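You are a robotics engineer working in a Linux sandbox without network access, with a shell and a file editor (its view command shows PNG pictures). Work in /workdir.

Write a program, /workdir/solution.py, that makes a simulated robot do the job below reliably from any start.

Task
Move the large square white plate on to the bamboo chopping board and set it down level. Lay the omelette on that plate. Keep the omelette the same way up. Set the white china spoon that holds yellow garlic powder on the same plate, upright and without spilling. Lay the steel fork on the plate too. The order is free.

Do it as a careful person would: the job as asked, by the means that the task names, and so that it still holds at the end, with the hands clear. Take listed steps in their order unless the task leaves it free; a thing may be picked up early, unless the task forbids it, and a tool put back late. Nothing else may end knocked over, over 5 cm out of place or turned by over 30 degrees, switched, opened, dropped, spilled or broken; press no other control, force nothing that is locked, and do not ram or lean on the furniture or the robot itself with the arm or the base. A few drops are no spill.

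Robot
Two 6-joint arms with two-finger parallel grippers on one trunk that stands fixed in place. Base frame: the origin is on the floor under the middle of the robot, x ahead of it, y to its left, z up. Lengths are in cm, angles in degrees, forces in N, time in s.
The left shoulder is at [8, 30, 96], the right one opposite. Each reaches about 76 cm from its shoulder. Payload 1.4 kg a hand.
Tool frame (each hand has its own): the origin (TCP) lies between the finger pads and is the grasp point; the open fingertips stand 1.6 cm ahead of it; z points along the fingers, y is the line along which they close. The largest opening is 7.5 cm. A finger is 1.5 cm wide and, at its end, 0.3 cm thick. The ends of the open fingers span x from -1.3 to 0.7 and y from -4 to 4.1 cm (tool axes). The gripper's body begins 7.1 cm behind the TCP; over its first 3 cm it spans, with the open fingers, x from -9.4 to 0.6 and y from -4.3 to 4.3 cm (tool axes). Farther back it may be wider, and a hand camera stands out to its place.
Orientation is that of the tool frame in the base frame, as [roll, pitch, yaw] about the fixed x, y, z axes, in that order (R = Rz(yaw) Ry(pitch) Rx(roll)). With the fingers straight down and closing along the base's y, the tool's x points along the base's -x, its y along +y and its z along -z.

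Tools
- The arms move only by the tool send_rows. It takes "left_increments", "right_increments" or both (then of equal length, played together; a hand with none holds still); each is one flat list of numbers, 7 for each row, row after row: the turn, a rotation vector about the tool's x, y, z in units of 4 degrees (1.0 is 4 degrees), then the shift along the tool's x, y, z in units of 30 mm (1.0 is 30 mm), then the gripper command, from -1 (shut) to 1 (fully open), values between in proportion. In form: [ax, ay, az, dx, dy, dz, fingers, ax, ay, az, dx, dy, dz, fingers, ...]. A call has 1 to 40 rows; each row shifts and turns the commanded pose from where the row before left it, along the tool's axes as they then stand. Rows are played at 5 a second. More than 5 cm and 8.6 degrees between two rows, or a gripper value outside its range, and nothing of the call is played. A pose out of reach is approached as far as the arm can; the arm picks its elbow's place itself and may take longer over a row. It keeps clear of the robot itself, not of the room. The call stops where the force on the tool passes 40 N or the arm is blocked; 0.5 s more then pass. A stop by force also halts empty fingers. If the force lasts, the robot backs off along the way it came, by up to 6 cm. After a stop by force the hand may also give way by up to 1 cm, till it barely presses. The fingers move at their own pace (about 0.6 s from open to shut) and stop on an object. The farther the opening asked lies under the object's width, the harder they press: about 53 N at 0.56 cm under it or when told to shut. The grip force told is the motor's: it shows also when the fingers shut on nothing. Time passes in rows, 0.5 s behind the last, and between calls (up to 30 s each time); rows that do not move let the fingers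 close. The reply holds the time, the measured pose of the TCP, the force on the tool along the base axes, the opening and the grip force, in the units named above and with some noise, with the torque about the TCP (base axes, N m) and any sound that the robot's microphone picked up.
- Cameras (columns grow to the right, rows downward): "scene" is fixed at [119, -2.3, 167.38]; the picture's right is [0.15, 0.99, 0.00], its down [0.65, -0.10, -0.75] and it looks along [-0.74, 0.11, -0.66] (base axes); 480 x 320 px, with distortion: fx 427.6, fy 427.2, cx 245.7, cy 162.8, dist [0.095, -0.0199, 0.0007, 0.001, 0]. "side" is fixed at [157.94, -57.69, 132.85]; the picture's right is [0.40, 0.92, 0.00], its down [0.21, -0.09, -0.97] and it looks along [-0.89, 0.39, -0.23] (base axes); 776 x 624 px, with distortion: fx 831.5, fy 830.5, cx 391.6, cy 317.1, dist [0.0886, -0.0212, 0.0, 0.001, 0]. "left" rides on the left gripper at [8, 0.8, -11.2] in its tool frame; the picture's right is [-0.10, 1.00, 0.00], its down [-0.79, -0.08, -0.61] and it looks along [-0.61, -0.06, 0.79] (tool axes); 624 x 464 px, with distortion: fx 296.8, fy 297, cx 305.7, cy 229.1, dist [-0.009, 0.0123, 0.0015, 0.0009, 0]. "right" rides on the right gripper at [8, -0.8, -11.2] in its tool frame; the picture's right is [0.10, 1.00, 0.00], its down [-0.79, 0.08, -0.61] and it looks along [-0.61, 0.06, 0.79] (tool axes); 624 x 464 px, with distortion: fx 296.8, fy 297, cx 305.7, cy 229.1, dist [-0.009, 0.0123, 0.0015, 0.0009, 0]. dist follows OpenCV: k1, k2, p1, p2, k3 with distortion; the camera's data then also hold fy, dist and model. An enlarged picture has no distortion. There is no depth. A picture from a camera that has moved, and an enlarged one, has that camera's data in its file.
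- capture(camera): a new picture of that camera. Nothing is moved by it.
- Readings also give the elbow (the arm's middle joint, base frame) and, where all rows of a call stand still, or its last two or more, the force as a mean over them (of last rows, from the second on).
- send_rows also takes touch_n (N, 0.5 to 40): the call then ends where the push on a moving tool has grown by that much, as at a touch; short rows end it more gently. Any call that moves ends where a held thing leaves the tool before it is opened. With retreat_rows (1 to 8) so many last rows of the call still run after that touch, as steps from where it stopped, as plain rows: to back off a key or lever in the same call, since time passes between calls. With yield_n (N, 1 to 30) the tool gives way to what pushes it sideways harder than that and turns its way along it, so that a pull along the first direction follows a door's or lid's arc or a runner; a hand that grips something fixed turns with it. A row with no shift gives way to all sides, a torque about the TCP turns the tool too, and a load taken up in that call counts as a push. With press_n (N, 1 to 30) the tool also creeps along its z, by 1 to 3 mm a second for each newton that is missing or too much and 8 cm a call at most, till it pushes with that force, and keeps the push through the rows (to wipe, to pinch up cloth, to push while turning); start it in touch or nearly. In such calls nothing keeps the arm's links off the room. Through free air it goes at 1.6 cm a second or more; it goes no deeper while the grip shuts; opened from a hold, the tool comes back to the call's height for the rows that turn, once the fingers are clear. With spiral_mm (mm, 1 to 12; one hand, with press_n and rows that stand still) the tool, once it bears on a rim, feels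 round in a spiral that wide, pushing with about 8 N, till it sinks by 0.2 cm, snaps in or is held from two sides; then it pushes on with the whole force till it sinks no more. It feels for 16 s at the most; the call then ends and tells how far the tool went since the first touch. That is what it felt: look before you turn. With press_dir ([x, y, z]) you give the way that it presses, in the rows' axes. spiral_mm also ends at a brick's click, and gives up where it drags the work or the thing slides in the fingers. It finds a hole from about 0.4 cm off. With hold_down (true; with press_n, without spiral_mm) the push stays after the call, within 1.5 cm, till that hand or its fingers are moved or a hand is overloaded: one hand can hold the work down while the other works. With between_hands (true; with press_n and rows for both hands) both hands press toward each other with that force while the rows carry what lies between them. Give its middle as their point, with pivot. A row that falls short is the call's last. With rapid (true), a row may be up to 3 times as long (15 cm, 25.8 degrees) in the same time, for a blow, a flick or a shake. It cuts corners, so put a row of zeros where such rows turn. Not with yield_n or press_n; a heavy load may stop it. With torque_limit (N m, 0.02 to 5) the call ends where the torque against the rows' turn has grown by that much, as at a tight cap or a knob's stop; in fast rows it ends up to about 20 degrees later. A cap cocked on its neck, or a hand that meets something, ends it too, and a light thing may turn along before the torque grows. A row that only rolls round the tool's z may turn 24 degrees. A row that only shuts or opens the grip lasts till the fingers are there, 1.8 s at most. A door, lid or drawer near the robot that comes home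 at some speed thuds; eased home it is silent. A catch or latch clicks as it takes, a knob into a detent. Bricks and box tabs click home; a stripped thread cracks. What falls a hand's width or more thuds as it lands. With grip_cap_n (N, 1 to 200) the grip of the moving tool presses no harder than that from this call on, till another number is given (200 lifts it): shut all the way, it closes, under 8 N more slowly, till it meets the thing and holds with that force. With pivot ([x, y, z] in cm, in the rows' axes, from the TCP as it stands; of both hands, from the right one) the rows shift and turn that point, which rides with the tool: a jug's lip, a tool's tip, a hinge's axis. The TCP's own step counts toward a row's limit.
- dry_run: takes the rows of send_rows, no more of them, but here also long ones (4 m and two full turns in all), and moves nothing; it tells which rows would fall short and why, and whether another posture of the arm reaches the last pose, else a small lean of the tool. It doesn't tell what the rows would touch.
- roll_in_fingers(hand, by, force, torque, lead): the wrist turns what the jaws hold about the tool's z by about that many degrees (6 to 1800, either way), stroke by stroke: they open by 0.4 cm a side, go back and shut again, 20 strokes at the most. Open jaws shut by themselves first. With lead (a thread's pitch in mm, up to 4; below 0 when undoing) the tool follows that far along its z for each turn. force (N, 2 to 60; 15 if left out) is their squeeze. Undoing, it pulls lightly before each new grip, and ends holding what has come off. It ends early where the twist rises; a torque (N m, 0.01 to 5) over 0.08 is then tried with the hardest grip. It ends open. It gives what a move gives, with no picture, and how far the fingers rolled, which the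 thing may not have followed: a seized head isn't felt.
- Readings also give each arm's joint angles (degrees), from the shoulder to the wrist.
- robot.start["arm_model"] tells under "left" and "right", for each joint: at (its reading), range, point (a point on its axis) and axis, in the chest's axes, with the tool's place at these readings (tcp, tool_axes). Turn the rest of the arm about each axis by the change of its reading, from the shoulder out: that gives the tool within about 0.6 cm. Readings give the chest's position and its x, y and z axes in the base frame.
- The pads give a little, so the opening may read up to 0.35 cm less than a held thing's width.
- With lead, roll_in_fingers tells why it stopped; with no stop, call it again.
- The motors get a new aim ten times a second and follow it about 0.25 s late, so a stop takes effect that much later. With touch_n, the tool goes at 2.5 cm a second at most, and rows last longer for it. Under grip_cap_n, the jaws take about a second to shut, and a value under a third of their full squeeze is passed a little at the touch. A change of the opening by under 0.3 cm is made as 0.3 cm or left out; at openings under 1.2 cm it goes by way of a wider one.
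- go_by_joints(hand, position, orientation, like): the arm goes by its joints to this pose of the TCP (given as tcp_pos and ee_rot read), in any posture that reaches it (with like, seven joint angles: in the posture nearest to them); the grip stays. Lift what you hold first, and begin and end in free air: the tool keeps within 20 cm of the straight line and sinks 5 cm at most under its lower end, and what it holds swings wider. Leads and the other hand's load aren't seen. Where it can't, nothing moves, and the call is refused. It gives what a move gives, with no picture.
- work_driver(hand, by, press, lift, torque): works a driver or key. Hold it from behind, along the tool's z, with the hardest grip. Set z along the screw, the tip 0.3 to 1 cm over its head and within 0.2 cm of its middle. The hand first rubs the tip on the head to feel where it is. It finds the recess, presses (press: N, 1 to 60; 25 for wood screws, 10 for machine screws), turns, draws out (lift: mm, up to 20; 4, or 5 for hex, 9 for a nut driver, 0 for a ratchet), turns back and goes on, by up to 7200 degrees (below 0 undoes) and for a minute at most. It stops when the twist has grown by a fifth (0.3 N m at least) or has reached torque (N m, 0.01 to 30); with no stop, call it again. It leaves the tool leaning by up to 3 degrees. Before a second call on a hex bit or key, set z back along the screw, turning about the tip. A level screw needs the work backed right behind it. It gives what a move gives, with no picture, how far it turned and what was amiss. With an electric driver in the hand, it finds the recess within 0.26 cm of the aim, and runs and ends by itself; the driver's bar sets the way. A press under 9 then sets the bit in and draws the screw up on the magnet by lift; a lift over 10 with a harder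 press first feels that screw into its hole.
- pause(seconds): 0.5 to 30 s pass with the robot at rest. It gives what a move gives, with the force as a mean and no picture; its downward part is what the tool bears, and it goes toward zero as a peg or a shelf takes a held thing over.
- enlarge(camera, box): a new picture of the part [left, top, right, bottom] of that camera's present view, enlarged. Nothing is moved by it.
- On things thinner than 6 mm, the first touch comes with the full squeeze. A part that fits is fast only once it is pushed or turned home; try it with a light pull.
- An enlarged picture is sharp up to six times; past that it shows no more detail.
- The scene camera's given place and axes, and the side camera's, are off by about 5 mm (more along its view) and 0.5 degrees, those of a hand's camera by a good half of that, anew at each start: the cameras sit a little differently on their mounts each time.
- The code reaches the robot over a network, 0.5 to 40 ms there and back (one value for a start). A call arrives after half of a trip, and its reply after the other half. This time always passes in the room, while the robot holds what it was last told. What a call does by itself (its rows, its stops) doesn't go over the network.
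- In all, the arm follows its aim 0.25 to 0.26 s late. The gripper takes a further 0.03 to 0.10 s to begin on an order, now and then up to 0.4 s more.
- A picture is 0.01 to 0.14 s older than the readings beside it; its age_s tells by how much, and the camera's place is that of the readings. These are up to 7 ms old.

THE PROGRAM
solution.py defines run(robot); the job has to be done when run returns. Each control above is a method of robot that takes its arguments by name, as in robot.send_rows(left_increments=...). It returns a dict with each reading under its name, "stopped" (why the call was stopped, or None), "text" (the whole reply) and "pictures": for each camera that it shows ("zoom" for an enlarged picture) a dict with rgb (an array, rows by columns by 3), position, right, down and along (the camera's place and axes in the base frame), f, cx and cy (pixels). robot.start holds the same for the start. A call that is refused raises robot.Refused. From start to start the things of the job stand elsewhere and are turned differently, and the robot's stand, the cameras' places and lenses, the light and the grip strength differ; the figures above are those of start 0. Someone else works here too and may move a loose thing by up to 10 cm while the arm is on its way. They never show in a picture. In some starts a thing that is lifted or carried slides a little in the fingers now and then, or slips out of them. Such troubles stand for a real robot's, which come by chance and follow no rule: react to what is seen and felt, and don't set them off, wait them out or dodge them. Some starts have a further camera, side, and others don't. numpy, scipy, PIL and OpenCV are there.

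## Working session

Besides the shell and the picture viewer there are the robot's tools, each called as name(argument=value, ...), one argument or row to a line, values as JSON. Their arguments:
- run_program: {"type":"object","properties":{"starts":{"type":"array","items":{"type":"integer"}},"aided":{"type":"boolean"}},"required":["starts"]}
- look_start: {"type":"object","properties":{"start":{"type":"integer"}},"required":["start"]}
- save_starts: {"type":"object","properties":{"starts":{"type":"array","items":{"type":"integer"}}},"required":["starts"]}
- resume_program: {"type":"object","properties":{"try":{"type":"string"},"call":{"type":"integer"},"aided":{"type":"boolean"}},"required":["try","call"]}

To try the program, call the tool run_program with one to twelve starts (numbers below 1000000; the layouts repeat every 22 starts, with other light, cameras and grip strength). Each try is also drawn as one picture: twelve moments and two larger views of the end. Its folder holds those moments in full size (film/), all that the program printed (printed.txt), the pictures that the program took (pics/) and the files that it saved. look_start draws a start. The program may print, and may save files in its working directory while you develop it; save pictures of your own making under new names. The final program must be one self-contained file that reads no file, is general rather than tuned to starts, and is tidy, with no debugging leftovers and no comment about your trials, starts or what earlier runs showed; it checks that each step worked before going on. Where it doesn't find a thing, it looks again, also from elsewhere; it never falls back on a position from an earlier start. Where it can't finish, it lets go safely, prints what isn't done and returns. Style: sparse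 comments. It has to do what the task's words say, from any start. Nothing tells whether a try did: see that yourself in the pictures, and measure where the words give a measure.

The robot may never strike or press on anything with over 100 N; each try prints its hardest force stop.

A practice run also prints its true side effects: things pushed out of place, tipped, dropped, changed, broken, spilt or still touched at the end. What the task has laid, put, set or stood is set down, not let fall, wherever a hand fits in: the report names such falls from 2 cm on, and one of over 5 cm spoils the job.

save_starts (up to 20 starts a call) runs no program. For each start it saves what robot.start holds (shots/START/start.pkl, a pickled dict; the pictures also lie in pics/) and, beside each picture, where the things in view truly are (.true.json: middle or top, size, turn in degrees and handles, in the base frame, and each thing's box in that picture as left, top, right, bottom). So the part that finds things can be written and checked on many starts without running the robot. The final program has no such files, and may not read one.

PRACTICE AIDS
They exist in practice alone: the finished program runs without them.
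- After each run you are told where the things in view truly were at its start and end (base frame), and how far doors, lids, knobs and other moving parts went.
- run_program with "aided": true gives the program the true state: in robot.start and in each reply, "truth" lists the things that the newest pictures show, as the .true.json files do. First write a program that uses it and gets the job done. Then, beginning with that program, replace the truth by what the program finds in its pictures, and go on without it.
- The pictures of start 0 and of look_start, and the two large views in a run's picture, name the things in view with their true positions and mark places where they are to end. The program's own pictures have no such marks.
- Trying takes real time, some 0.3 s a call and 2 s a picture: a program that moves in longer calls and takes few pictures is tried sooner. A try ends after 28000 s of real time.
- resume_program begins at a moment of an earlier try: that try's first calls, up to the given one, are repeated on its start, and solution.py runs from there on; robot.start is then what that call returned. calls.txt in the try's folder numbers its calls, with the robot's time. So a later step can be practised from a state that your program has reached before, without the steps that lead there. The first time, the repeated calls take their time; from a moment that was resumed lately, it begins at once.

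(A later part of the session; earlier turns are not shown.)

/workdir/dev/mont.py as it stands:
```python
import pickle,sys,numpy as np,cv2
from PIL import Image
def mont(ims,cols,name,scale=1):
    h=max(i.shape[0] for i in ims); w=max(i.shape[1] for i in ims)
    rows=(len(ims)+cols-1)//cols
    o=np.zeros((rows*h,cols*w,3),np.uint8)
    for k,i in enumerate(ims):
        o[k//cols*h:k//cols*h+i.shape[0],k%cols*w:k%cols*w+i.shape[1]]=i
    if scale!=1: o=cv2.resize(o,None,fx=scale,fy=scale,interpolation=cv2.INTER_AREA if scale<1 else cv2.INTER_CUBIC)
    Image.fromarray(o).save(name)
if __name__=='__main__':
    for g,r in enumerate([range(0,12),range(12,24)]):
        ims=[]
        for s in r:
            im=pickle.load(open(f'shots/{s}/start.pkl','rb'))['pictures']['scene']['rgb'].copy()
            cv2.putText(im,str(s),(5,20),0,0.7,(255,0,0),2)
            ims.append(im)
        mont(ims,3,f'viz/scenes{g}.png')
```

View /workdir/viz/a.png

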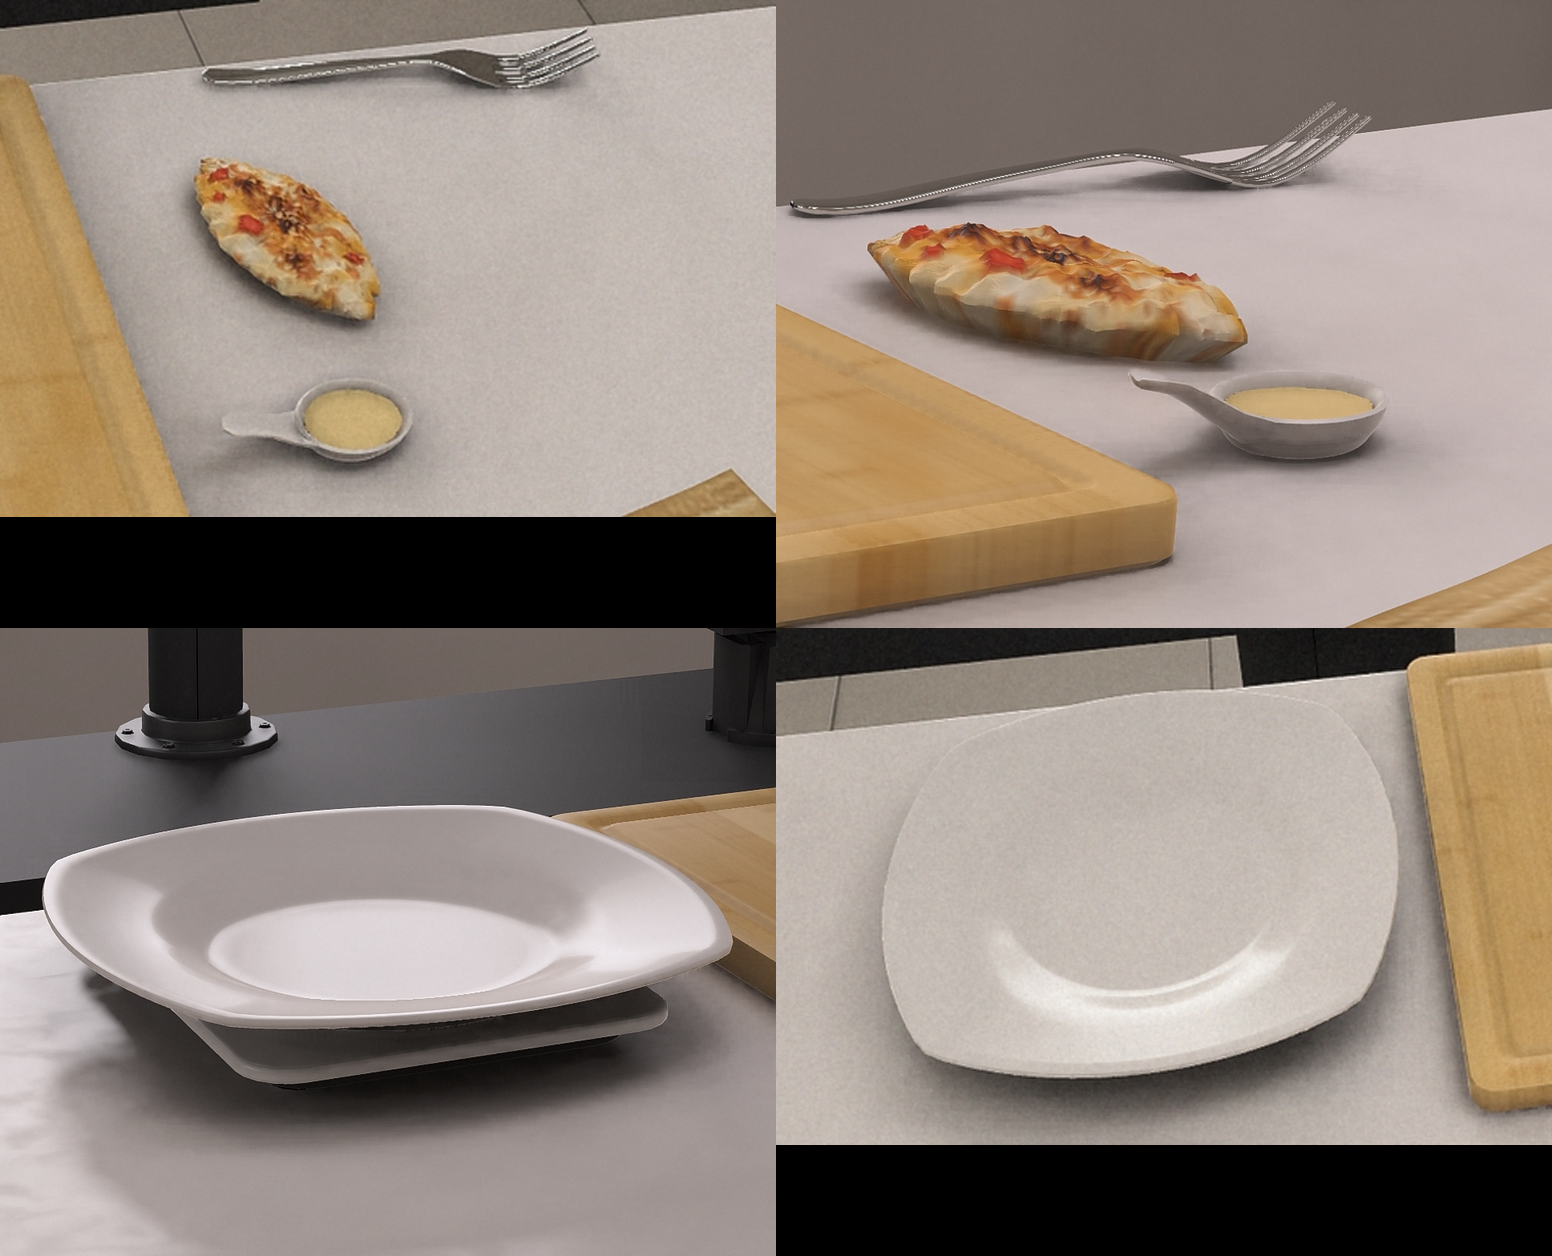

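```bash
cd /workdir; cat > dev/chk.py <<'E'
import pickle,json,numpy as np,cv2,sys
sys.path.insert(0,'dev')
from mont import mont
def proj(c,P):
    R=np.array([c['right'],c['down'],c['along']]); q=(np.atleast_2d(P)-c['position'])@R.T
    return np.c_[c['f']*q[:,0]/q[:,2]+c['cx'],c['f']*q[:,1]/q[:,2]+c['cy']]
ims=[]
for s in range(40):
    st=pickle.load(open(f'shots/{s}/start.pkl','rb'))
    c=st['pictures']['left']; t={x['name']:x for x in json.load(open(f'shots/{s}/pics/000_left.true.json'))['things']}
    o=t['omelette']; 
    if 'box' in o:
        b=o['box']; p=proj(c,o['centre'])[0]
        print(s,np.round([(b[0]+b[2])/2-p[0],(b[1]+b[3])/2-p[1]],1))
    im=c['rgb'].copy()
    B=t['bamboo chopping board']; cs=np.array([[-1,-1],[1,-1],[1,1],[-1,1]])*[14.9,10.6]+B['centre'][:2]
    cv2.polylines(im,[proj(c,np.c_[cs,[91.75]*4]).astype(np.int32)],True,(0,0,255),1)
    cv2.circle(im,tuple(proj(c,o['centre'])[0].astype(int)),3,(0,0,255),-1)
    if s in (0,1,2,5,19,22): ims.append(im)
mont(ims,3,'viz/a.png',0.8)
im=pickle.load(open(f'shots/0/start.pkl','rb'))['pictures']['right']['rgb'][260:320,520:624]
mont([im[::-1,::-1]],1,'viz/b.png',5)
E
python3 dev/chk.py
```

```text
0 [  1.9 -17.5]
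2 [ 2.9 13. ]
3 [28.  11.4]
5 [-7.5  2.1]
6 [-2. -0.]
7 [4.3 7.9]
8 [-6.4 -7.2]
9 [ 3.1 -5.1]
10 [ -0.9 -11.2]
11 [-0.9 -4.2]
12 [-2.6  1.6]
13 [  1.4 -10.2]
14 [  5.8 -11.9]
15 [1.7 7.5]
16 [-9.3 -0.1]
18 [-1.2  1.2]
19 [-2.6 -2.9]
20 [ 9.7 -4.5]
21 [-3.2 -8.6]
22 [  3.  -15.2]
24 [ 0.9 11.8]
25 [24.5 25.6]
27 [3.2 6.7]
28 [-1.3  3.5]
29 [3.7 4.9]
30 [-8.   0.2]
31 [ 1.1 -6.8]
32 [ 1.6 -9. ]
33 [-0.6 -3.2]
34 [1.7 4. ]
35 [  5.  -10.4]
36 [ 1.3 -9.2]
37 [1.2 8.7]
38 [-9.7 -0.7]
```

View /workdir/viz/a.png

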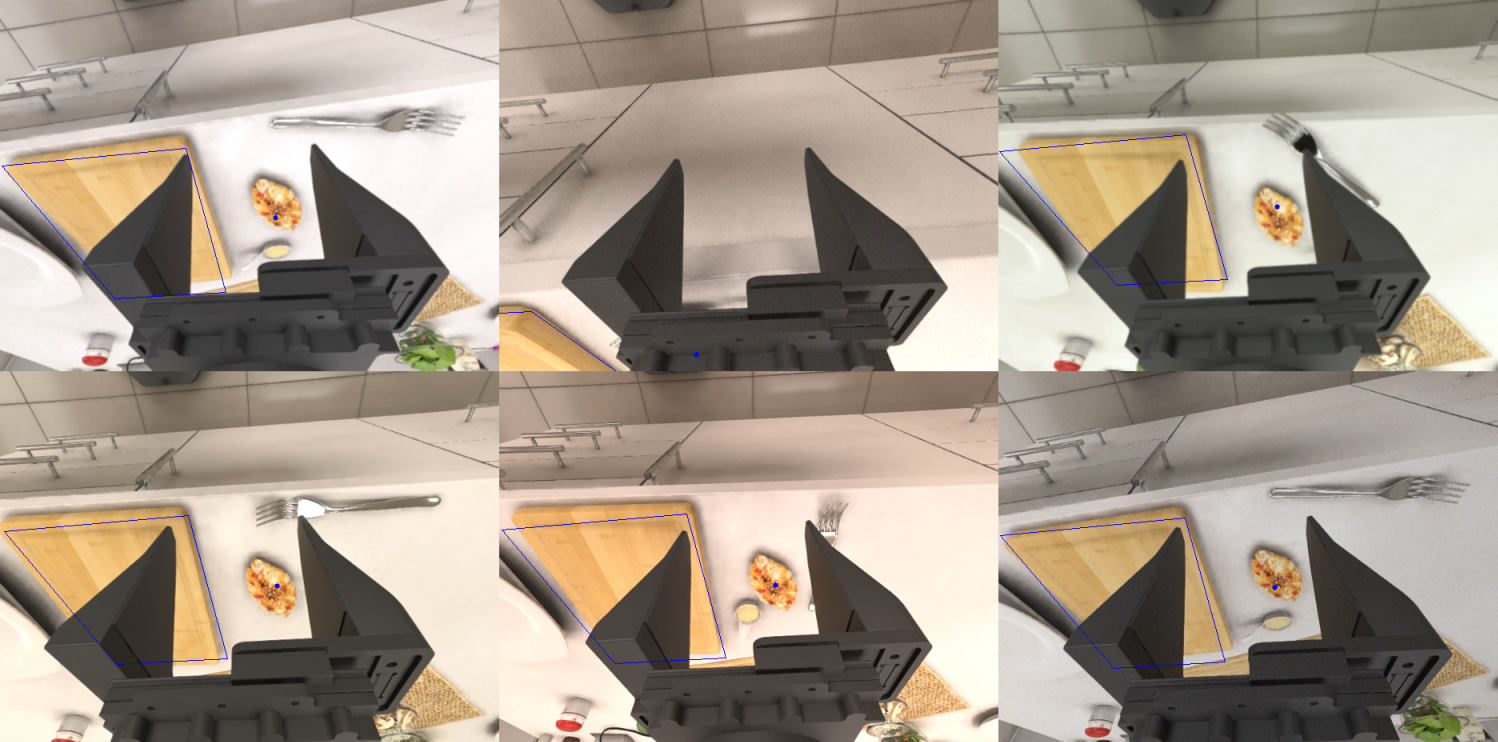

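View /workdir/viz/b.png

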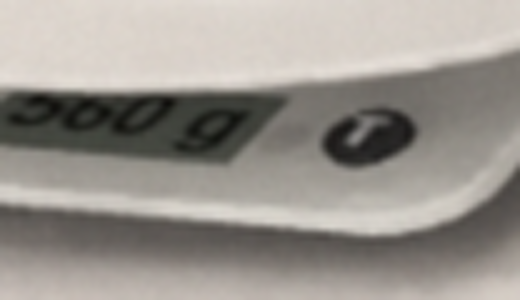

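```bash
cd /workdir; cat > dev/truecam.py <<'E'
import pickle,json,numpy as np,cv2,sys
from scipy.optimize import least_squares
from scipy.spatial.transform import Rotation as Ro
def corners(t):
    if 'corners' in t or 'size' not in t or len(t['size'])<3: return None
    s=np.array([[a,b,c] for a in(-.5,.5) for b in(-.5,.5) for c in(-.5,.5)])*t['size']
    return Ro.from_euler('z',t['yaw'],degrees=True).apply(s)+t['centre']
def proj(c,R,p,P,dist=True):
    q=(P-p)@R.T; x=q[:,:2]/q[:,2:]
    if dist and 'dist' in c:
        k1,k2,p1,p2,k3=c['dist']; r=(x**2).sum(1,keepdims=True); a,b=x[:,:1],x[:,1:]
        x=x*(1+k1*r+k2*r*r)+np.c_[2*p1*a*b+p2*(r+2*a*a),p1*(r+2*b*b)+2*p2*a*b]
    return x*[c['f'],c.get('fy',c['f'])]+[c['cx'],c['cy']]
def fit(c,things,names=None,verbose=False):
    R0=np.array([c['right'],c['down'],c['along']]);p0=np.array(c['position']);H,W=c['rgb'].shape[:2]
    T=[(t['name'],corners(t),np.array(t['box'],float)) for t in things if 'box' in t and corners(t) is not None and (names is None or t['name'] in names)]
    def res(x):
        R=R0@Ro.from_rotvec(x[:3]).as_matrix().T;p=p0+x[3:];o=[]
        for n,P,b in T:
            u=proj(c,R,p,P);ok=np.array([b[0]>0,b[1]>0,b[2]<W,b[3]<H]);o.append((np.r_[u.min(0),u.max(0)]-b)*ok)
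        return np.concatenate(o+[x[3:]*0.3])
    r=least_squares(res,np.zeros(6),loss='soft_l1')
    if verbose:
        for i,(n,P,b) in enumerate(T): print(n,np.round(r.fun[4*i:4*i+4],1))
    return r
if __name__=='__main__':
  for s in (0,2,5):
    st=pickle.load(open(f'shots/{s}/start.pkl','rb'))
    for cam in('scene','side','left'):
        c=st['pictures'][cam]; t=json.load(open(f'shots/{s}/pics/000_{cam}.true.json'))['things']
        r=fit(c,t,verbose=True); print(s,cam,np.degrees(r.x[:3]).round(2),r.x[3:].round(2))
E
python3 dev/truecam.py
```

```text
square dinner plate [-0.7 -4.2  5.6 10. ]
china garlic spoon [-7.3 -7.2  2.5  7.7]
fork [-0.1  0.1 -0.2  2.5]
bamboo chopping board [ 2.  -0.3 -1.5 -2. ]
0 scene [-1.33  0.77  1.39] [2.48 2.15 2.66]
square dinner plate [-0.7 -2.2 23.7 15.6]
china garlic spoon [-14.2 -14.3  -0.5   1.5]
fork [ 0.8 -0.   0.6  2.9]
bamboo chopping board [ 4.9  1.8 -4.6 -8.5]
kitchen scale [-12.6 -33.2   6.6   0.3]
0 side [-0.91  2.47  1.9 ] [11.74  0.13 -1.83]
square dinner plate [ -0.  -38.3  36.5  -0. ]
china garlic spoon [ -4.7 -10.3   3.2  -0.3]
fork [-0.7  1.  -0.1 11.3]
bamboo chopping board [-1.4 -0.3  0.7  2.2]
kitchen scale [ -0.  -19.1  13.2   9.8]
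0 left [ 1.13 -5.54 -1.98] [-1.44 -0.15 -0.77]
square dinner plate [-1.1 -0.3 11.8  6.2]
china garlic spoon [-6.1 -6.3  0.2  0.7]
fork [-1.  -0.5  1.4  1.3]
bamboo chopping board [ 4.8  0.4 -0.4 -3.2]
2 scene [-1.83 -0.37  1.1 ] [2.36 2.57 3.96]
square dinner plate [-18.4  -5.2  17.4  15.4]
china garlic spoon [-14.  -12.8   1.    2. ]
fork [ 2.3 -0.  -0.2  2.5]
bamboo chopping board [ -0.    1.8  -6.7 -10.6]
kitchen scale [  1.1 -20.8  -0.    0.3]
2 side [-1.08  4.02  2.14] [12.07 -0.45 -3.09]
square dinner plate [ -0.  -28.2  33.8   1. ]
fork [-5.9 -5.5 15.4 19.3]
bamboo chopping board [-10.7   2.8  -0.9  -0.3]
kitchen scale [-0.  -8.2  9.4  4.9]
2 left [-2.42  3.15  2.39] [-0. -0.  0.]
square dinner plate [-0.8 -2.4  3.8  2.5]
china garlic spoon [-7.3 -2.   2.   6. ]
fork [-1.1 -0.4  0.1  1.9]
bamboo chopping board [ 4.1  0.4 -0.6 -4.6]
5 scene [ 1.09 -0.5   0.66] [ 3.49 -1.68  3.33]
square dinner plate [-21.2  -0.9  24.8  17.8]
china garlic spoon [-14.5  -4.8   4.7  -0.2]
fork [-1.6  0.1 -0.6  2.2]
bamboo chopping board [-0.1  2.1  0.6 -9.1]
kitchen scale [ 0.3 -8.8  7.6  3.8]
5 side [-0.28  2.32  1.11] [ 1.98  2.36 -3.67]
square dinner plate [ -0.  -20.1  25.6   1. ]
fork [-0.6 -1.1  0.3 15.5]
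bamboo chopping board [ -0.   11.8 -13.5 -31.9]
kitchen scale [ -0.  -13.6   0.3  18.4]
5 left [  7.18 -17.79   6.14] [-5.92 -3.71 -6.97]
```

```bash
cd /workdir; cat > dev/kin.py <<'E'
import numpy as np
from scipy.spatial.transform import Rotation

BASE = {"left": np.array([6.0, 30.0, 96.0]), "right": np.array([6.0, -30.0, 96.0])}
UPPER, FORE, FORE_BEND, WRIST = 26.4, 25.22, 13.76, 7.4
TOOL = np.array([4.4, 0.0, 16.62])
LIMITS = np.array([[-140, 140], [-88, 118], [16, 175], [-88, 88], [-88, 88], [-118, 118]], float)

def rot(axis, deg):
    a = np.radians(np.asarray(deg, float))
    c, s = np.cos(a), np.sin(a)
    i = "xyz".index(axis)
    j, k = (i + 1) % 3, (i + 2) % 3
    m = np.zeros(a.shape + (3, 3))
    m[..., i, i] = 1
    m[..., j, j] = m[..., k, k] = c
    m[..., k, j], m[..., j, k] = s, -s
    return m

def fk(hand, q):
    az, sh, el, wr, side, roll = q
    a = np.radians([sh, sh + el - FORE_BEND, sh + el + wr])
    links = np.array([UPPER, FORE, WRIST])
    R = rot("z", az) @ rot("y", sh + el + wr) @ rot("x", side) @ rot("z", roll)
    return BASE[hand] + rot("z", az) @ [2 + links @ np.sin(a), 0, links @ np.cos(a)] + R @ TOOL, R

def ik(hand, p, R):
    w = p - R @ TOOL - BASE[hand]
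    az = np.degrees(np.arctan2(w[..., 1], w[..., 0]))
    M = rot("z", -az) @ R
    pitch = np.arctan2(M[..., 0, 2], M[..., 2, 2]) % (2 * np.pi)
    r = np.hypot(w[..., 0], w[..., 1]) - 2 - WRIST * np.sin(pitch)
    z = w[..., 2] - WRIST * np.cos(pitch)
    bend = np.arccos(np.clip((r * r + z * z - UPPER ** 2 - FORE ** 2) / (2 * UPPER * FORE), -1, 1))
    sh = np.degrees(np.arctan2(r, z) - np.arctan2(FORE * np.sin(bend), UPPER + FORE * np.cos(bend)))
    el = np.degrees(bend) + FORE_BEND
    side = -np.degrees(np.arcsin(np.clip(M[..., 1, 2], -1, 1)))
    roll = np.degrees(np.arctan2(M[..., 1, 0], M[..., 1, 1]))
    return np.stack([az, sh, el, np.degrees(pitch) - sh - el, side, roll], -1)

def slack(q):
    return np.minimum(q - LIMITS[:, 0], LIMITS[:, 1] - q).min(-1)

def tool_axes(heading, lean, bank=0.0):
    return rot("z", heading) @ rot("x", bank) @ rot("y", 180 - np.asarray(lean, float))
E
cat > dev/t1.py <<'E'
import sys,pickle; sys.path.insert(0,'dev')
from kin import *
np.set_printoptions(precision=2,suppress=True,linewidth=150)
for s in (0,1,2):
    st=pickle.load(open(f'shots/{s}/start.pkl','rb'))
    for h in('left','right'):
        R=Rotation.from_euler('xyz',st[h+'_ee_rot'],degrees=True).as_matrix()
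        print(ik(h,np.array(st[h+'_tcp_pos']),R),st['arm_model'][h]['at'])
        c=st['pictures'][h]; print('   cam',(c['position']-st[h+'_tcp_pos'])@R, (np.array([c['right'],c['down'],c['along']])@R).ravel())
for z in (91,96,101,108):
  print('z',z)
  for x in (36,42,48,54,58,62,66):
    o=[]
    for hd in (0,30,60,90):
        L=np.arange(-40,80,2.); q=ik('left',np.array([x,30,z]),tool_axes(hd+0*L,L)); ok=slack(q)>4
        o.append(f'{hd}:[{L[ok].min():.0f},{L[ok].max():.0f}]' if ok.any() else f'{hd}:-')
    print('  x',x,*o)
E
python3 dev/t1.py
```

```text
[ 0.27  4.99 87.53 88.17 -0.4   0.27] [-0.27, 4.98, 0.0, 87.51, 88.22, 90.41, -0.29]
   cam [  8.16   0.78 -11.18] [-0.1   1.   -0.   -0.79 -0.08 -0.61 -0.61 -0.06  0.79]
[-36.1    1.3   90.88  87.63  -0.26 -35.9 ] [-36.16, 1.34, 0.0, 90.78, 87.65, 89.74, -35.96]
   cam [  7.82  -0.74 -11.15] [ 0.1   1.    0.   -0.79  0.08 -0.61 -0.61  0.06  0.79]
[  0.25   7.9  118.44  53.46   0.4    0.35] [-0.22, 7.9, 0.0, 118.42, 53.49, 89.64, -0.29]
   cam [  8.04   0.85 -11.18] [-0.1   1.   -0.   -0.79 -0.08 -0.61 -0.61 -0.06  0.79]
[ -0.16   8.02 118.35  53.43  -0.4   -0.26] [-0.18, 7.98, 0.0, 118.37, 53.44, 89.63, -0.23]
   cam [  7.9   -0.91 -11.12] [ 0.1   1.    0.   -0.79  0.08 -0.61 -0.61  0.06  0.79]
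[-0.01  4.7  87.34 86.36  0.41  0.29] [0.04, 4.72, 0.0, 87.28, 86.41, 89.63, -0.27]
   cam [  7.92   0.86 -11.18] [-0.1   1.    0.   -0.79 -0.08 -0.61 -0.61 -0.06  0.79]
[-36.21   1.23  90.75  86.91   0.68 -36.01] [-36.21, 1.25, 0.0, 90.71, 86.97, 90.68, -36.02]
   cam [  8.05  -0.98 -11.11] [ 0.1   1.    0.   -0.79  0.08 -0.61 -0.61  0.06  0.79]
z 91
  x 36 0:[-18,68] 30:[-22,78] 60:[-34,78] 90:[-40,46]
  x 42 0:[-10,78] 30:[-12,78] 60:[-24,78] 90:[-40,50]
  x 48 0:[-2,78] 30:[-4,78] 60:[-10,78] 90:[-40,48]
  x 54 0:[8,78] 30:[8,78] 60:[8,78] 90:[-4,8]
  x 58 0:[16,78] 30:[18,78] 60:[22,78] 90:-
  x 62 0:[26,78] 30:[28,78] 60:[40,78] 90:-
  x 66 0:[34,78] 30:[38,78] 60:[60,78] 90:-
z 96
  x 36 0:[-8,78] 30:[-10,78] 60:[-20,78] 90:[-40,44]
  x 42 0:[-2,78] 30:[-4,78] 60:[-10,78] 90:[-40,42]
  x 48 0:[4,78] 30:[4,78] 60:[4,78] 90:[-24,22]
  x 54 0:[14,78] 30:[14,78] 60:[20,78] 90:-
  x 58 0:[22,78] 30:[24,78] 60:[34,78] 90:-
  x 62 0:[30,78] 30:[34,78] 60:[50,78] 90:-
  x 66 0:[38,78] 30:[42,78] 60:[66,78] 90:-
z 101
  x 36 0:[2,78] 30:[2,78] 60:[0,78] 90:[-18,14]
  x 42 0:[6,78] 30:[6,78] 60:[8,78] 90:-
  x 48 0:[12,78] 30:[14,78] 60:[20,78] 90:-
  x 54 0:[20,78] 30:[22,78] 60:[34,78] 90:-
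  x 58 0:[28,78] 30:[30,78] 60:[46,78] 90:-
  x 62 0:[36,78] 30:[40,78] 60:[60,78] 90:-
  x 66 0:[44,78] 30:[48,78] 60:[72,78] 90:-
z 108
  x 36 0:[16,78] 30:[18,78] 60:[36,78] 90:-
  x 42 0:[20,78] 30:[22,78] 60:[38,78] 90:-
  x 48 0:[24,78] 30:[26,78] 60:[44,78] 90:-
  x 54 0:[32,78] 30:[34,78] 60:[54,78] 90:-
  x 58 0:[38,78] 30:[42,78] 60:[62,78] 90:-
  x 62 0:[46,78] 30:[50,78] 60:[72,78] 90:-
  x 66 0:[54,78] 30:[58,78] 60:- 90:-
```

```bash
cd /workdir; cat > dev/exp1.py <<'E'
import pickle
np.set_printoptions(precision=2,suppress=True,linewidth=150)
class Arm:
    def __init__(s,robot,hand):
        s.robot,s.hand=robot,hand; s.read(robot.start); s.cp,s.cR=s.p.copy(),s.R.copy(); s.grip=1
    def read(s,r):
        s.r=r; s.p=np.array(r[s.hand+'_tcp_pos']); s.R=Rotation.from_euler('xyz',r[s.hand+'_ee_rot'],degrees=True).as_matrix()
    def play(s,poses,rest=2,**kw):
        rows=[]
        for p,R in poses:
            rows.append(np.r_[np.degrees(Rotation.from_matrix(s.cR.T@R).as_rotvec())/4,(p-s.cp)@s.cR/3,s.grip]); s.cp,s.cR=p,R
        rows+= [np.r_[np.zeros(6),s.grip]]*rest
        for i in range(0,len(rows),40):
            s.read(s.robot.send_rows(**{s.hand+'_increments':np.concatenate(rows[i:i+40]).tolist()},**kw))
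        if s.r['stopped'] or 'reach' in s.r['text']: print(s.r['text'])
    def go(s,p,R):
        q0,q1=ik(s.hand,s.cp,s.cR),ik(s.hand,np.array(p,float),R)
        n=int(max(np.abs(q1-q0).max()/4,np.linalg.norm(s.cp-p)/2.5,Rotation.from_matrix(s.cR.T@R).magnitude()*57.3/5))+1
        s.play([fk(s.hand,q0+(q1-q0)*t) for t in np.arange(1,n+1)/n])
def run(robot):
    a=Arm(robot,'left'); log=[]
    P=[([28,28,106],0,15),([30,15,108],0,15),([34,12,104],0,10),([36,12,100],0,5),([40,12,98],0,10),([36,12,100],0,5),([34,20,106],-30,15),([40,28,104],-60,15),([44,26,102],-90,0),([46,26,98],-90,0),([44,26,102],-90,0),([42,30,110],-50,35),([40,13,112],0,35),([44,13,102],0,25),([42,4,102],30,25),([36,4,104],45,10),([36,13,104],0,10),([46,13,96],0,25),([46,30,100],0,20),([50,30,98],0,25),([30,15,108],0,15)]
    for p,hd,ln in P:
        R=tool_axes(hd,ln); q=ik('left',np.array(p,float),R)
        if slack(q)<2: print('skip',p,hd,ln,q); continue
        a.go(np.array(p,float),R)
        pic=robot.capture(camera='left')['pictures']['left']
        print(a.r['time'],p,hd,ln,'err',a.p-a.cp,np.degrees(Rotation.from_matrix(a.R@a.cR.T).as_rotvec()),'dq',ik('left',a.p,a.R)-q,a.r['left_wrist_force'])
        log.append(dict(p=a.p,R=a.R,cp=a.cp,cR=a.cR,pic=pic,r={k:v for k,v in a.r.items() if k!='pictures'}))
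    pickle.dump(dict(log=log,start=robot.start),open('log.pkl','wb'))
E
cat dev/kin.py dev/exp1.py > solution.py
```

```text
(no output)
```

run_program(
  starts=[0],
  aided=true,
)

```text
start 0: the program ran to its end; ended at 36 s after 30 calls; force stops 0; side effects: none; picture: runs/004_start0/film.png
truly, at the start (base frame, cm): square dinner plate middle [50.0, -12.0, 93.1], turned -90.0 degrees; chopping board top [50.7, 10.5, 91.7], turned 0.0 degrees; omelette middle [46.5, 33.0, 91.0]; china garlic spoon middle [57.9, 30.4, 91.4], turned 100.0 degrees; fork middle [35.4, 42.6, 91.1], turned 83.0 degrees; bamboo chopping board middle [49.0, 13.0, 90.9], turned 0.0 degrees; kitchen scale tare button middle [39.4, -17.5, 91.9], slid to -0.0 (shut 0.0, open 0.2); kitchen scale middle [48.0, -12.0, 90.9], turned -90.0 degrees
truly, at the end (base frame, cm): square dinner plate middle [50.0, -12.0, 93.1], turned -90.0 degrees; chopping board top [50.7, 10.5, 91.7], turned 0.0 degrees; omelette middle [46.5, 33.0, 91.0]; china garlic spoon middle [57.9, 30.4, 91.4], turned 100.0 degrees; fork middle [35.4, 42.6, 91.1], turned 83.0 degrees; bamboo chopping board middle [49.0, 13.0, 90.9], turned 0.0 degrees; china salt spoon middle [73.5, 46.9, 91.6], turned -57.0 degrees; flat woven place mat middle [82.9, 30.2, 90.1], its own corners [[62.0, 47.5, 90.1], [74.6, 4.3, 90.1], [103.6, 12.8, 90.1], [91.0, 56.0, 90.1]], 100% lying open; kitchen scale tare button middle [39.4, -17.5, 91.9], slid to -0.0 (shut 0.0, open 0.2); mushroom slice middle [75.9, 53.6, 95.5], turned -180.0 degrees; mushroom slice middle [76.7, 53.4, 96.2], turned -27.0 degrees; mushroom slice middle [75.4, 54.8, 94.8], turned 162.0 degrees; mushroom slice middle [78.4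, 52.9, 95.2], turned -15.0 degrees; mushroom slice middle [75.8, 56.9, 95.3], turned -144.0 degrees; glass mushroom bowl middle [77.7, 55.1, 93.0], turned -90.0 degrees; mushroom slice middle [76.6, 57.5, 95.9], turned 174.0 degrees
truly, parts that move: kitchen scale tare button slides from 0 (shut) to 2 (open) mm: -0 at the start, -0 to -0 on the way, -0 at the end; top right island drawer slides from 0 (shut) to 475 (open) mm: 0 at the start, 0 to 0 on the way, 0 at the end
2.0 [28, 28, 106] 0 15 err [-0.01  0.04  0.03] [-0.19  0.1   0.05] dq [ 0.26  0.07 -0.13  0.14  0.25  0.15] [2.2, -1.3, 4.5]
skip [30, 15, 108] 0 15 [-32.06   3.23  77.04  86.93  -7.9  -31.17]
4.6 [34, 12, 104] 0 10 err [-0.23  0.22  0.07] [-0.3   0.   -0.45] dq [ 0.22 -0.88  0.97 -0.31  0.35  0.63] [-2.3, 2.1, -1.5]
6.0 [36, 12, 100] 0 5 err [-0.04  0.01  0.46] [ 0.1  -0.8  -0.09] dq [-0.24 -0.59 -0.31  0.25 -0.48 -0.11] [-0.7, -0.5, 1.5]
7.3 [40, 12, 98] 0 10 err [-0.24 -0.23  0.1 ] [-0.39 -0.    0.13] dq [-0.3  -0.44  0.42 -0.12  0.28 -0.48] [0.2, 0.1, 0.3]
8.7 [36, 12, 100] 0 5 err [ 0.24  0.13 -0.47] [ 0.3   0.2  -0.07] dq [ 0.27  0.53  0.35 -0.58 -0.14  0.35] [1.3, -0.2, 1.0]
11.7 [34, 20, 106] -30 15 err [ 0.13 -0.11 -0.15] [0.35 0.03 0.08] dq [-0.3   0.38 -0.07 -0.18 -0.41 -0.28] [2.1, -2.5, 2.0]
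15.1 [40, 28, 104] -60 15 err [-0.2  -0.07  0.  ] [ 0.37 -0.23  0.4 ] dq [-0.33 -0.74  0.96 -0.57 -0.49 -0.69] [-3.9, -1.4, -2.3]
skip [44, 26, 102] -90 0 [-12.46  28.62  59.4   91.99   0.    77.54]
17.5 [46, 26, 98] -90 0 err [-0.13  0.08  0.2 ] [-0.4  0.1  0.7] dq [ 0.26 -0.15 -0.3   0.46  0.41 -0.44] [-4.9, 0.6, -1.7]
skip [44, 26, 102] -90 0 [-12.46  28.62  59.4   91.99   0.    77.54]
20.7 [42, 30, 110] -50 35 err [ 0.13  0.01 -0.26] [ 0.28  0.13 -0.24] dq [-0.14  0.23  0.28 -0.3  -0.24  0.23] [3.7, -0.1, 2.1]
25.7 [40, 13, 112] 0 35 err [-0.21  0.11 -0.01] [-0.16  0.4  -0.51] dq [ 0.23 -0.39  0.37  0.13  0.68  0.48] [-3.0, 1.5, -3.8]
27.6 [44, 13, 102] 0 25 err [-0.06  0.06  0.61] [-0.27 -0.7   0.37] dq [-0.01 -0.65 -0.35  0.32 -0.21 -0.34] [0.1, 0.1, 1.3]
skip [42, 4, 102] 30 25 [-39.51  39.73  40.85  90.14 -23.32 -67.59]
skip [36, 4, 104] 45 10 [-38.84  34.24  44.41 100.27  -9.94 -83.74]
29.6 [36, 13, 104] 0 10 err [ 0.16  0.21 -0.45] [ 0.59  0.5  -0.2 ] dq [ 0.27  0.54  0.34 -0.2  -0.21  0.51] [4.1, -1.7, 1.6]
32.4 [46, 13, 96] 0 25 err [-0.12 -0.27  0.65] [-0.54 -0.2   0.15] dq [-0.26 -0.37 -0.89  0.94  0.22 -0.54] [-1.5, -0.2, 0.3]
34.8 [46, 30, 100] 0 20 err [-0.14 -0.07 -0.69] [0.47 0.5  0.47] dq [-0.33 -0.01  1.51 -1.   -0.71 -0.6 ] [0.5, -0.8, -1.7]
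36.4 [50, 30, 98] 0 25 err [-0.3  -0.11  0.18] [0.18 0.   0.18] dq [-0.24 -0.7   0.58  0.12 -0.35 -0.31] [-0.8, -0.6, 0.5]
skip [30, 15, 108] 0 15 [-32.06   3.23  77.04  86.93  -7.9  -31.17]
```

```bash
cd /workdir; cat > dev/v1.py <<'E'
import sys,pickle; sys.path.insert(0,'dev')
from kin import *; from mont import mont; from truecam import proj; import cv2
L=pickle.load(open('runs/004_start0/log.pkl','rb'))['log']
ims=[]
for e in L:
    c=e['pic']; im=c['rgb'].copy(); R=np.array([c['right'],c['down'],c['along']])
    cs=np.array([[-1,-1],[1,-1],[1,1],[-1,1]])*[14.9,10.6]+[49,13]
    P=np.concatenate([np.linspace(cs[i],cs[(i+1)%4],60) for i in range(4)]); P=np.c_[P,np.full(len(P),91.75)]
    P=P[(P-c['position'])@R[2]>3]
    for u in proj(c,R,c['position'],P,False): cv2.circle(im,tuple(int(v) for v in u),1,(0,0,255),-1)
    ims.append(im)
mont(ims,4,'viz/a.png',0.62)
E
python3 dev/v1.py
```

```text
(no output)
```

View /workdir/viz/a.png

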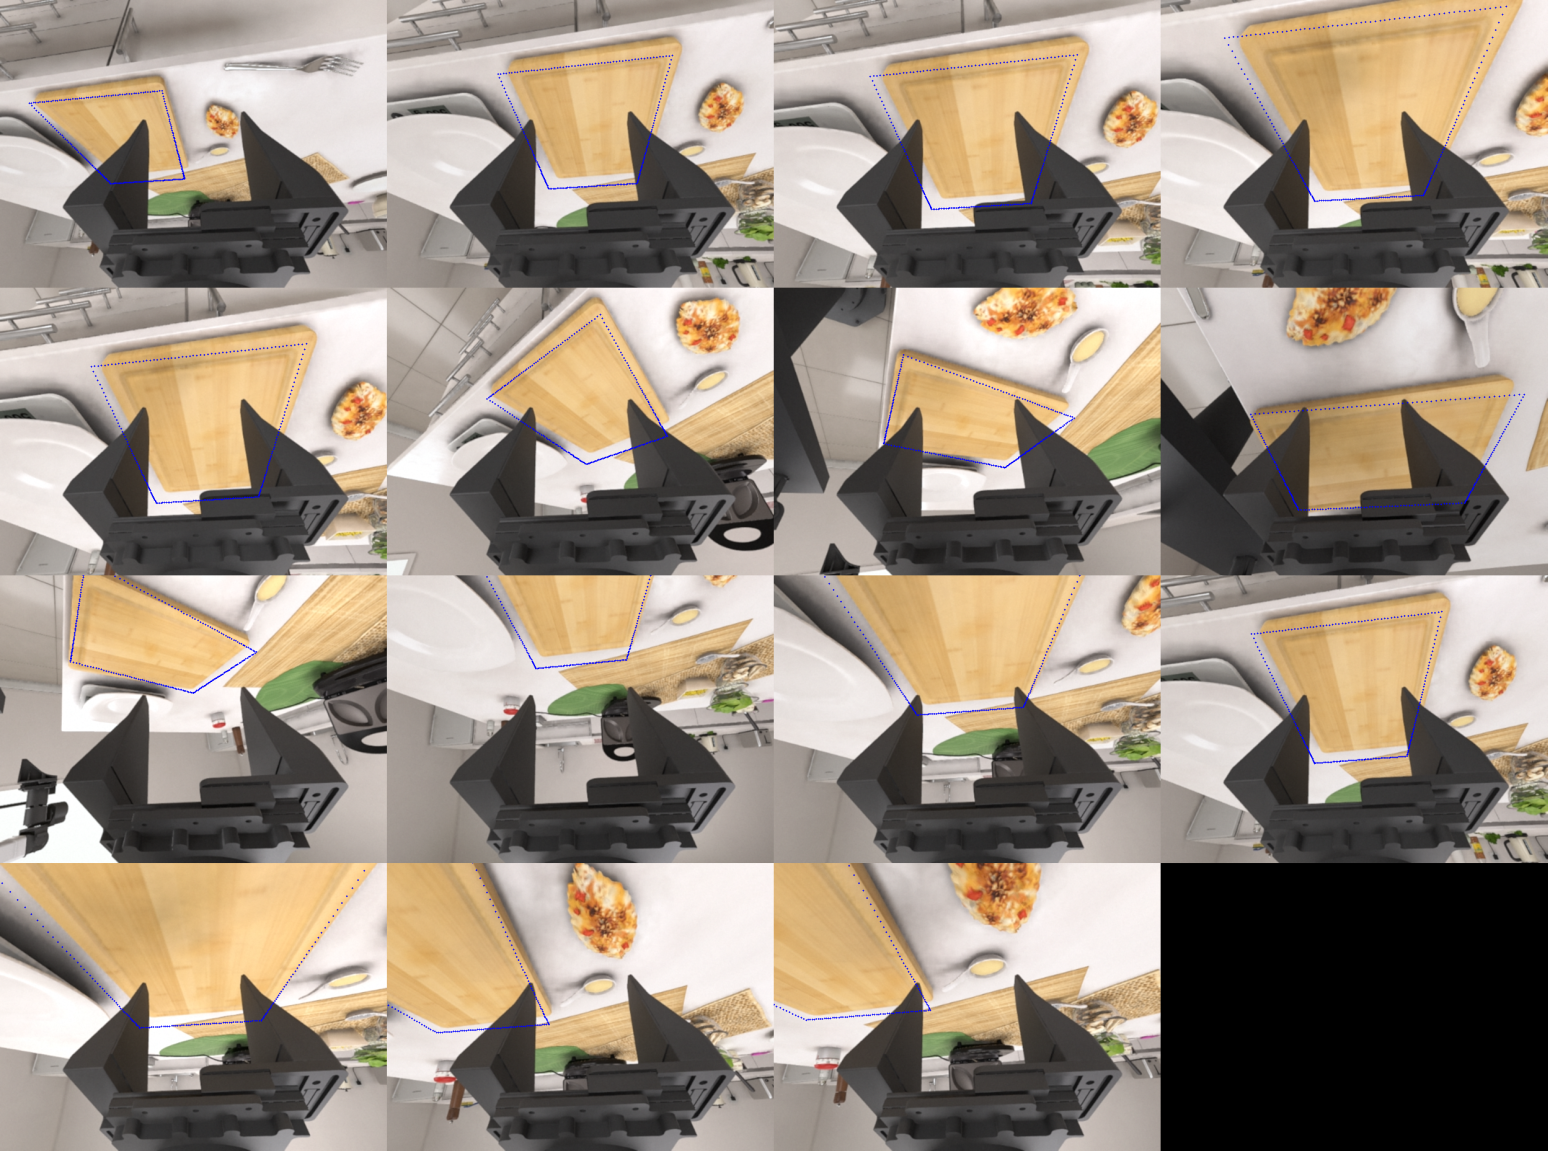

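```bash
cd /workdir; cat > dev/vis0.py <<'E'
import cv2, numpy as np
from scipy.optimize import least_squares
from scipy.spatial.transform import Rotation
from scipy import ndimage
class View:
    def __init__(s,pic):
        s.f,s.c=pic['f'],np.array([pic['cx'],pic['cy']])
        s.R=np.array([pic['right'],pic['down'],pic['along']]).T; s.R=Rotation.from_matrix(s.R).as_matrix(); s.p=np.array(pic['position'],float)
        s.rgb=pic['rgb']
        if 'dist' in pic:
            K=np.array([[s.f,0,s.c[0]],[0,pic['fy'],s.c[1]],[0,0,1]]); K2=K.copy(); K2[1,1]=s.f
            s.rgb=cv2.undistort(s.rgb,K,np.array(pic['dist'],float),None,K2)
        x=cv2.GaussianBlur(s.rgb.astype(np.float32),(0,0),0.8)
        s.yel=(x[...,0]-x[...,2])/(x[...,0]+x[...,2]+20); s.lum=x.mean(2)
    def proj(s,P,pose=None):
        p,R=pose or (s.p,s.R); q=(P-p)@R
        return s.f*q[...,:2]/np.maximum(q[...,2:],1e-3)+s.c
def samp(im,u):
    return ndimage.map_coordinates(im,[u[...,1],u[...,0]],order=1,cval=np.nan)
def rrect(a,b,r,step=0.5):
    P,N=[],[]
    for k,(sx,sy) in enumerate([(1,1),(-1,1),(-1,-1),(1,-1)]):
        t=np.radians(90*k+np.linspace(0,90,6)); n=np.c_[np.cos(t),np.sin(t)]; c=np.array([sx*(a-r),sy*(b-r)])
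        P.append(c+r*n); N.append(n)
        L=2*((a if k%2==0 else b)-r); d=np.array([-n[-1,1],n[-1,0]]); m=np.arange(step,L,step)
        P.append(P[-1][-1]+m[:,None]*d); N.append(np.tile(n[-1],(len(m),1)))
    return np.concatenate(P),np.concatenate(N)
def board_sil(cam,ctr,a=14.9,b=10.6,r=1.3,bev=0.25,top=91.75):
    P,N=rrect(a,b,r); P=P+ctr
    h=((cam[:2]-P)*N).sum(1); front=h>0
    e=np.c_[np.where(front,1,1)*(cam[2]-91),-h]; e/=np.linalg.norm(e,axis=1,keepdims=True)
    X=np.c_[P-N*bev*(1-e[:,:1]),np.where(front,90+bev,top-bev)+bev*e[:,1]]
    return X,np.c_[N,0*h]
def edges(v,pose,X,N,reach):
    u=v.proj(X,pose); T=np.c_[-N[:,1],N[:,0],N[:,2]*0]
    t=v.proj(X+0.05*T,pose)-u; n=np.c_[t[:,1],-t[:,0]]; n/=np.linalg.norm(n,axis=1,keepdims=True)+1e-9
    w=u-v.proj(np.r_[X.mean(0)][None],pose); 
    n*=np.sign(np.sum(((X-pose[0])@pose[1])[:,2]>2))*1
    return u,n
def fit_cam(v,ctr,pose=None,prior=0.3,**kw):
    p0,R0=pose or (v.p,v.R); x=np.zeros(6)
    mk=lambda x:(p0+x[3:],Rotation.from_rotvec(x[:3]).as_matrix()@R0)
    dark=cv2.dilate((v.lum<0.5*np.percentile(v.lum,80)).astype(np.uint8),np.ones((7,7))).astype(np.float32)
    for reach in (30,20,10,5,3,3):
        pose=mk(x); X,N=board_sil(pose[0],ctr,**kw); k=((X-pose[0])@pose[1])[:,2]>3; X,N=X[k],N[k]
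        u=v.proj(X,pose); T=np.c_[-N[:,1],N[:,0],N[:,2]*0]
        t=v.proj(X+0.05*T,pose)-u; n=np.c_[-t[:,1],t[:,0]]; n/=np.linalg.norm(n,axis=1,keepdims=True)+1e-9
        s=np.arange(-reach-1,reach+1.01,0.5); L=u[:,None]+s[None,:,None]*n[:,None]
        y=samp(v.yel,L); g=y[:,:-4]-y[:,4:]; g[~np.isfinite(g)]=0; g[samp(dark,L)[:,2:-2]>0]=0
        j=g.argmax(1); i=np.arange(len(j)); ok=(g[i,j]>0.05)&(j>0)&(j<g.shape[1]-1); j=np.clip(j,1,g.shape[1]-2)
        a,b,c=g[i,j-1],g[i,j],g[i,j+1]; off=s[2:-2][j]+0.5*0.5*(a-c)/np.minimum(a-2*b+c,-1e-6)
        m=(u+off[:,None]*n)[ok]; X,n=X[ok],n[ok]
        r=least_squares(lambda x:np.r_[((v.proj(X,mk(x))-m)*n).sum(1),x[3:]*prior],x,loss='cauchy',f_scale=max(reach/6,0.5)); x=r.x
    return mk(x),r,(X,m,n)
E
cat > dev/v2.py <<'E'
import sys,pickle; sys.path.insert(0,'dev')
from kin import *; from mont import mont; from vis0 import *
np.set_printoptions(precision=2,suppress=True,linewidth=170)
L=pickle.load(open(sys.argv[1]+'/log.pkl','rb'))['log']
ims=[]
for e in L:
    v=View(e['pic']); pose,r,(X,m,n)=fit_cam(v,np.array([49,13.]))
    Rt=pose[1]@v.R.T@e['R']; pt=pose[0]-Rt@np.array([8,0.8,-11.2])
    q=ik('left',e['p'],e['R'])
    print(len(m),'%.2f'%np.median(np.abs(r.fun)),'dp',pt-e['p'],'dRtool',np.degrees(Rotation.from_matrix(e['R'].T@Rt).as_rotvec()),'q',q.round(0),'dq',ik('left',pt,Rt)-q)
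    im=v.rgb.copy()
    for u in m: cv2.circle(im,tuple(int(a) for a in u),2,(255,0,0),-1)
    for u in v.proj(X,pose): cv2.circle(im,tuple(int(a) for a in u),1,(0,0,255),-1)
    ims.append(im)
mont(ims,4,'viz/a.png',0.62)
E
python3 dev/v2.py runs/004_start0
```

```text
167 0.09 dp [ 0.15 -0.39  0.46] dRtool [-0.83 -3.9   2.2 ] q [ -5. -12.  96.  81.  -1.  -5.] dq [-2.35 -2.64  1.28 -2.38 -1.84  0.08]
163 0.08 dp [ 0.14 -0.96  0.04] dRtool [ 0.78 -3.99  1.91] q [-31.  15.  73.  84.  -5. -30.] dq [-2.17 -2.15  2.68 -4.17 -1.74  0.15]
153 0.10 dp [ 0.12 -0.98 -0.04] dRtool [ 0.65 -4.09  2.24] q [-29.  22.  72.  81.  -3. -29.] dq [-2.09 -2.37  3.15 -4.55 -1.63  0.41]
137 0.11 dp [ 0.07 -0.95  0.11] dRtool [ 0.81 -3.94  2.2 ] q [-27.  25.  72.  73.  -4. -27.] dq [-1.87 -2.58  3.52 -4.68 -1.4   0.69]
147 0.11 dp [ 0.25 -0.85 -0.08] dRtool [ 0.42 -4.13  2.02] q [-28.  23.  73.  80.  -3. -28.] dq [-1.88 -2.22  2.98 -4.5  -1.77  0.37]
184 0.10 dp [ 0.05 -0.92  0.27] dRtool [-1.83 -3.49  2.6 ] q [-20.   4.  81.  80.   2.  10.] dq [-2.7  -2.7   2.67 -3.78 -1.99 -0.07]
163 0.12 dp [-0.17 -0.72  0.06] dRtool [-4.05 -1.13  3.06] q [-4. 14. 74. 83. 12. 55.] dq [-2.16 -4.84  6.17 -5.79 -1.8   0.11]
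86 0.14 dp [-0.24 -0.72  0.12] dRtool [-3.79  0.52  2.16] q [-12.  32.  64.  85.   0.  78.] dq [-1.66 -4.67  7.02 -5.94 -1.35  0.52]
192 0.12 dp [-0.23 -0.34  0.46] dRtool [-3.   -0.88  4.14] q [ 8. 12. 66. 82. 29. 53.] dq [-1.29 -4.37  4.92 -4.52 -1.57  1.21]
114 0.06 dp [-0.14 -0.79  0.74] dRtool [ 0.79 -3.66  1.35] q [-31.  11.  63.  75. -17. -26.] dq [-2.06 -2.3   2.48 -3.46 -1.97  0.69]
121 0.06 dp [ 0.02 -0.98  0.58] dRtool [ 0.63 -3.82  1.82] q [-26.  20.  71.  65. -11. -24.] dq [-1.97 -2.31  2.8  -3.95 -1.8   0.78]
158 0.09 dp [ 0.19 -0.86  0.03] dRtool [ 0.52 -4.02  1.91] q [-28.  19.  68.  84.  -5. -28.] dq [-1.96 -2.36  3.12 -4.38 -1.73  0.36]
105 0.06 dp [ 0.16 -0.98  0.61] dRtool [ 0.64 -3.72  1.87] q [-25.  23.  80.  53. -10. -23.] dq [-1.75 -1.96  2.32 -3.81 -1.58  0.95]
77 0.09 dp [ 0.07 -0.49  0.43] dRtool [-0.96 -3.93  2.18] q [-0. 20. 78. 63. -1. -1.] dq [-1.43 -3.63  4.58 -4.85 -1.5   0.94]
70 0.07 dp [ 0.04 -0.56  0.63] dRtool [-0.85 -3.71  2.2 ] q [-0. 23. 77. 55. -0. -0.] dq [-1.39 -3.46  4.37 -4.6  -1.47  1.02]
```

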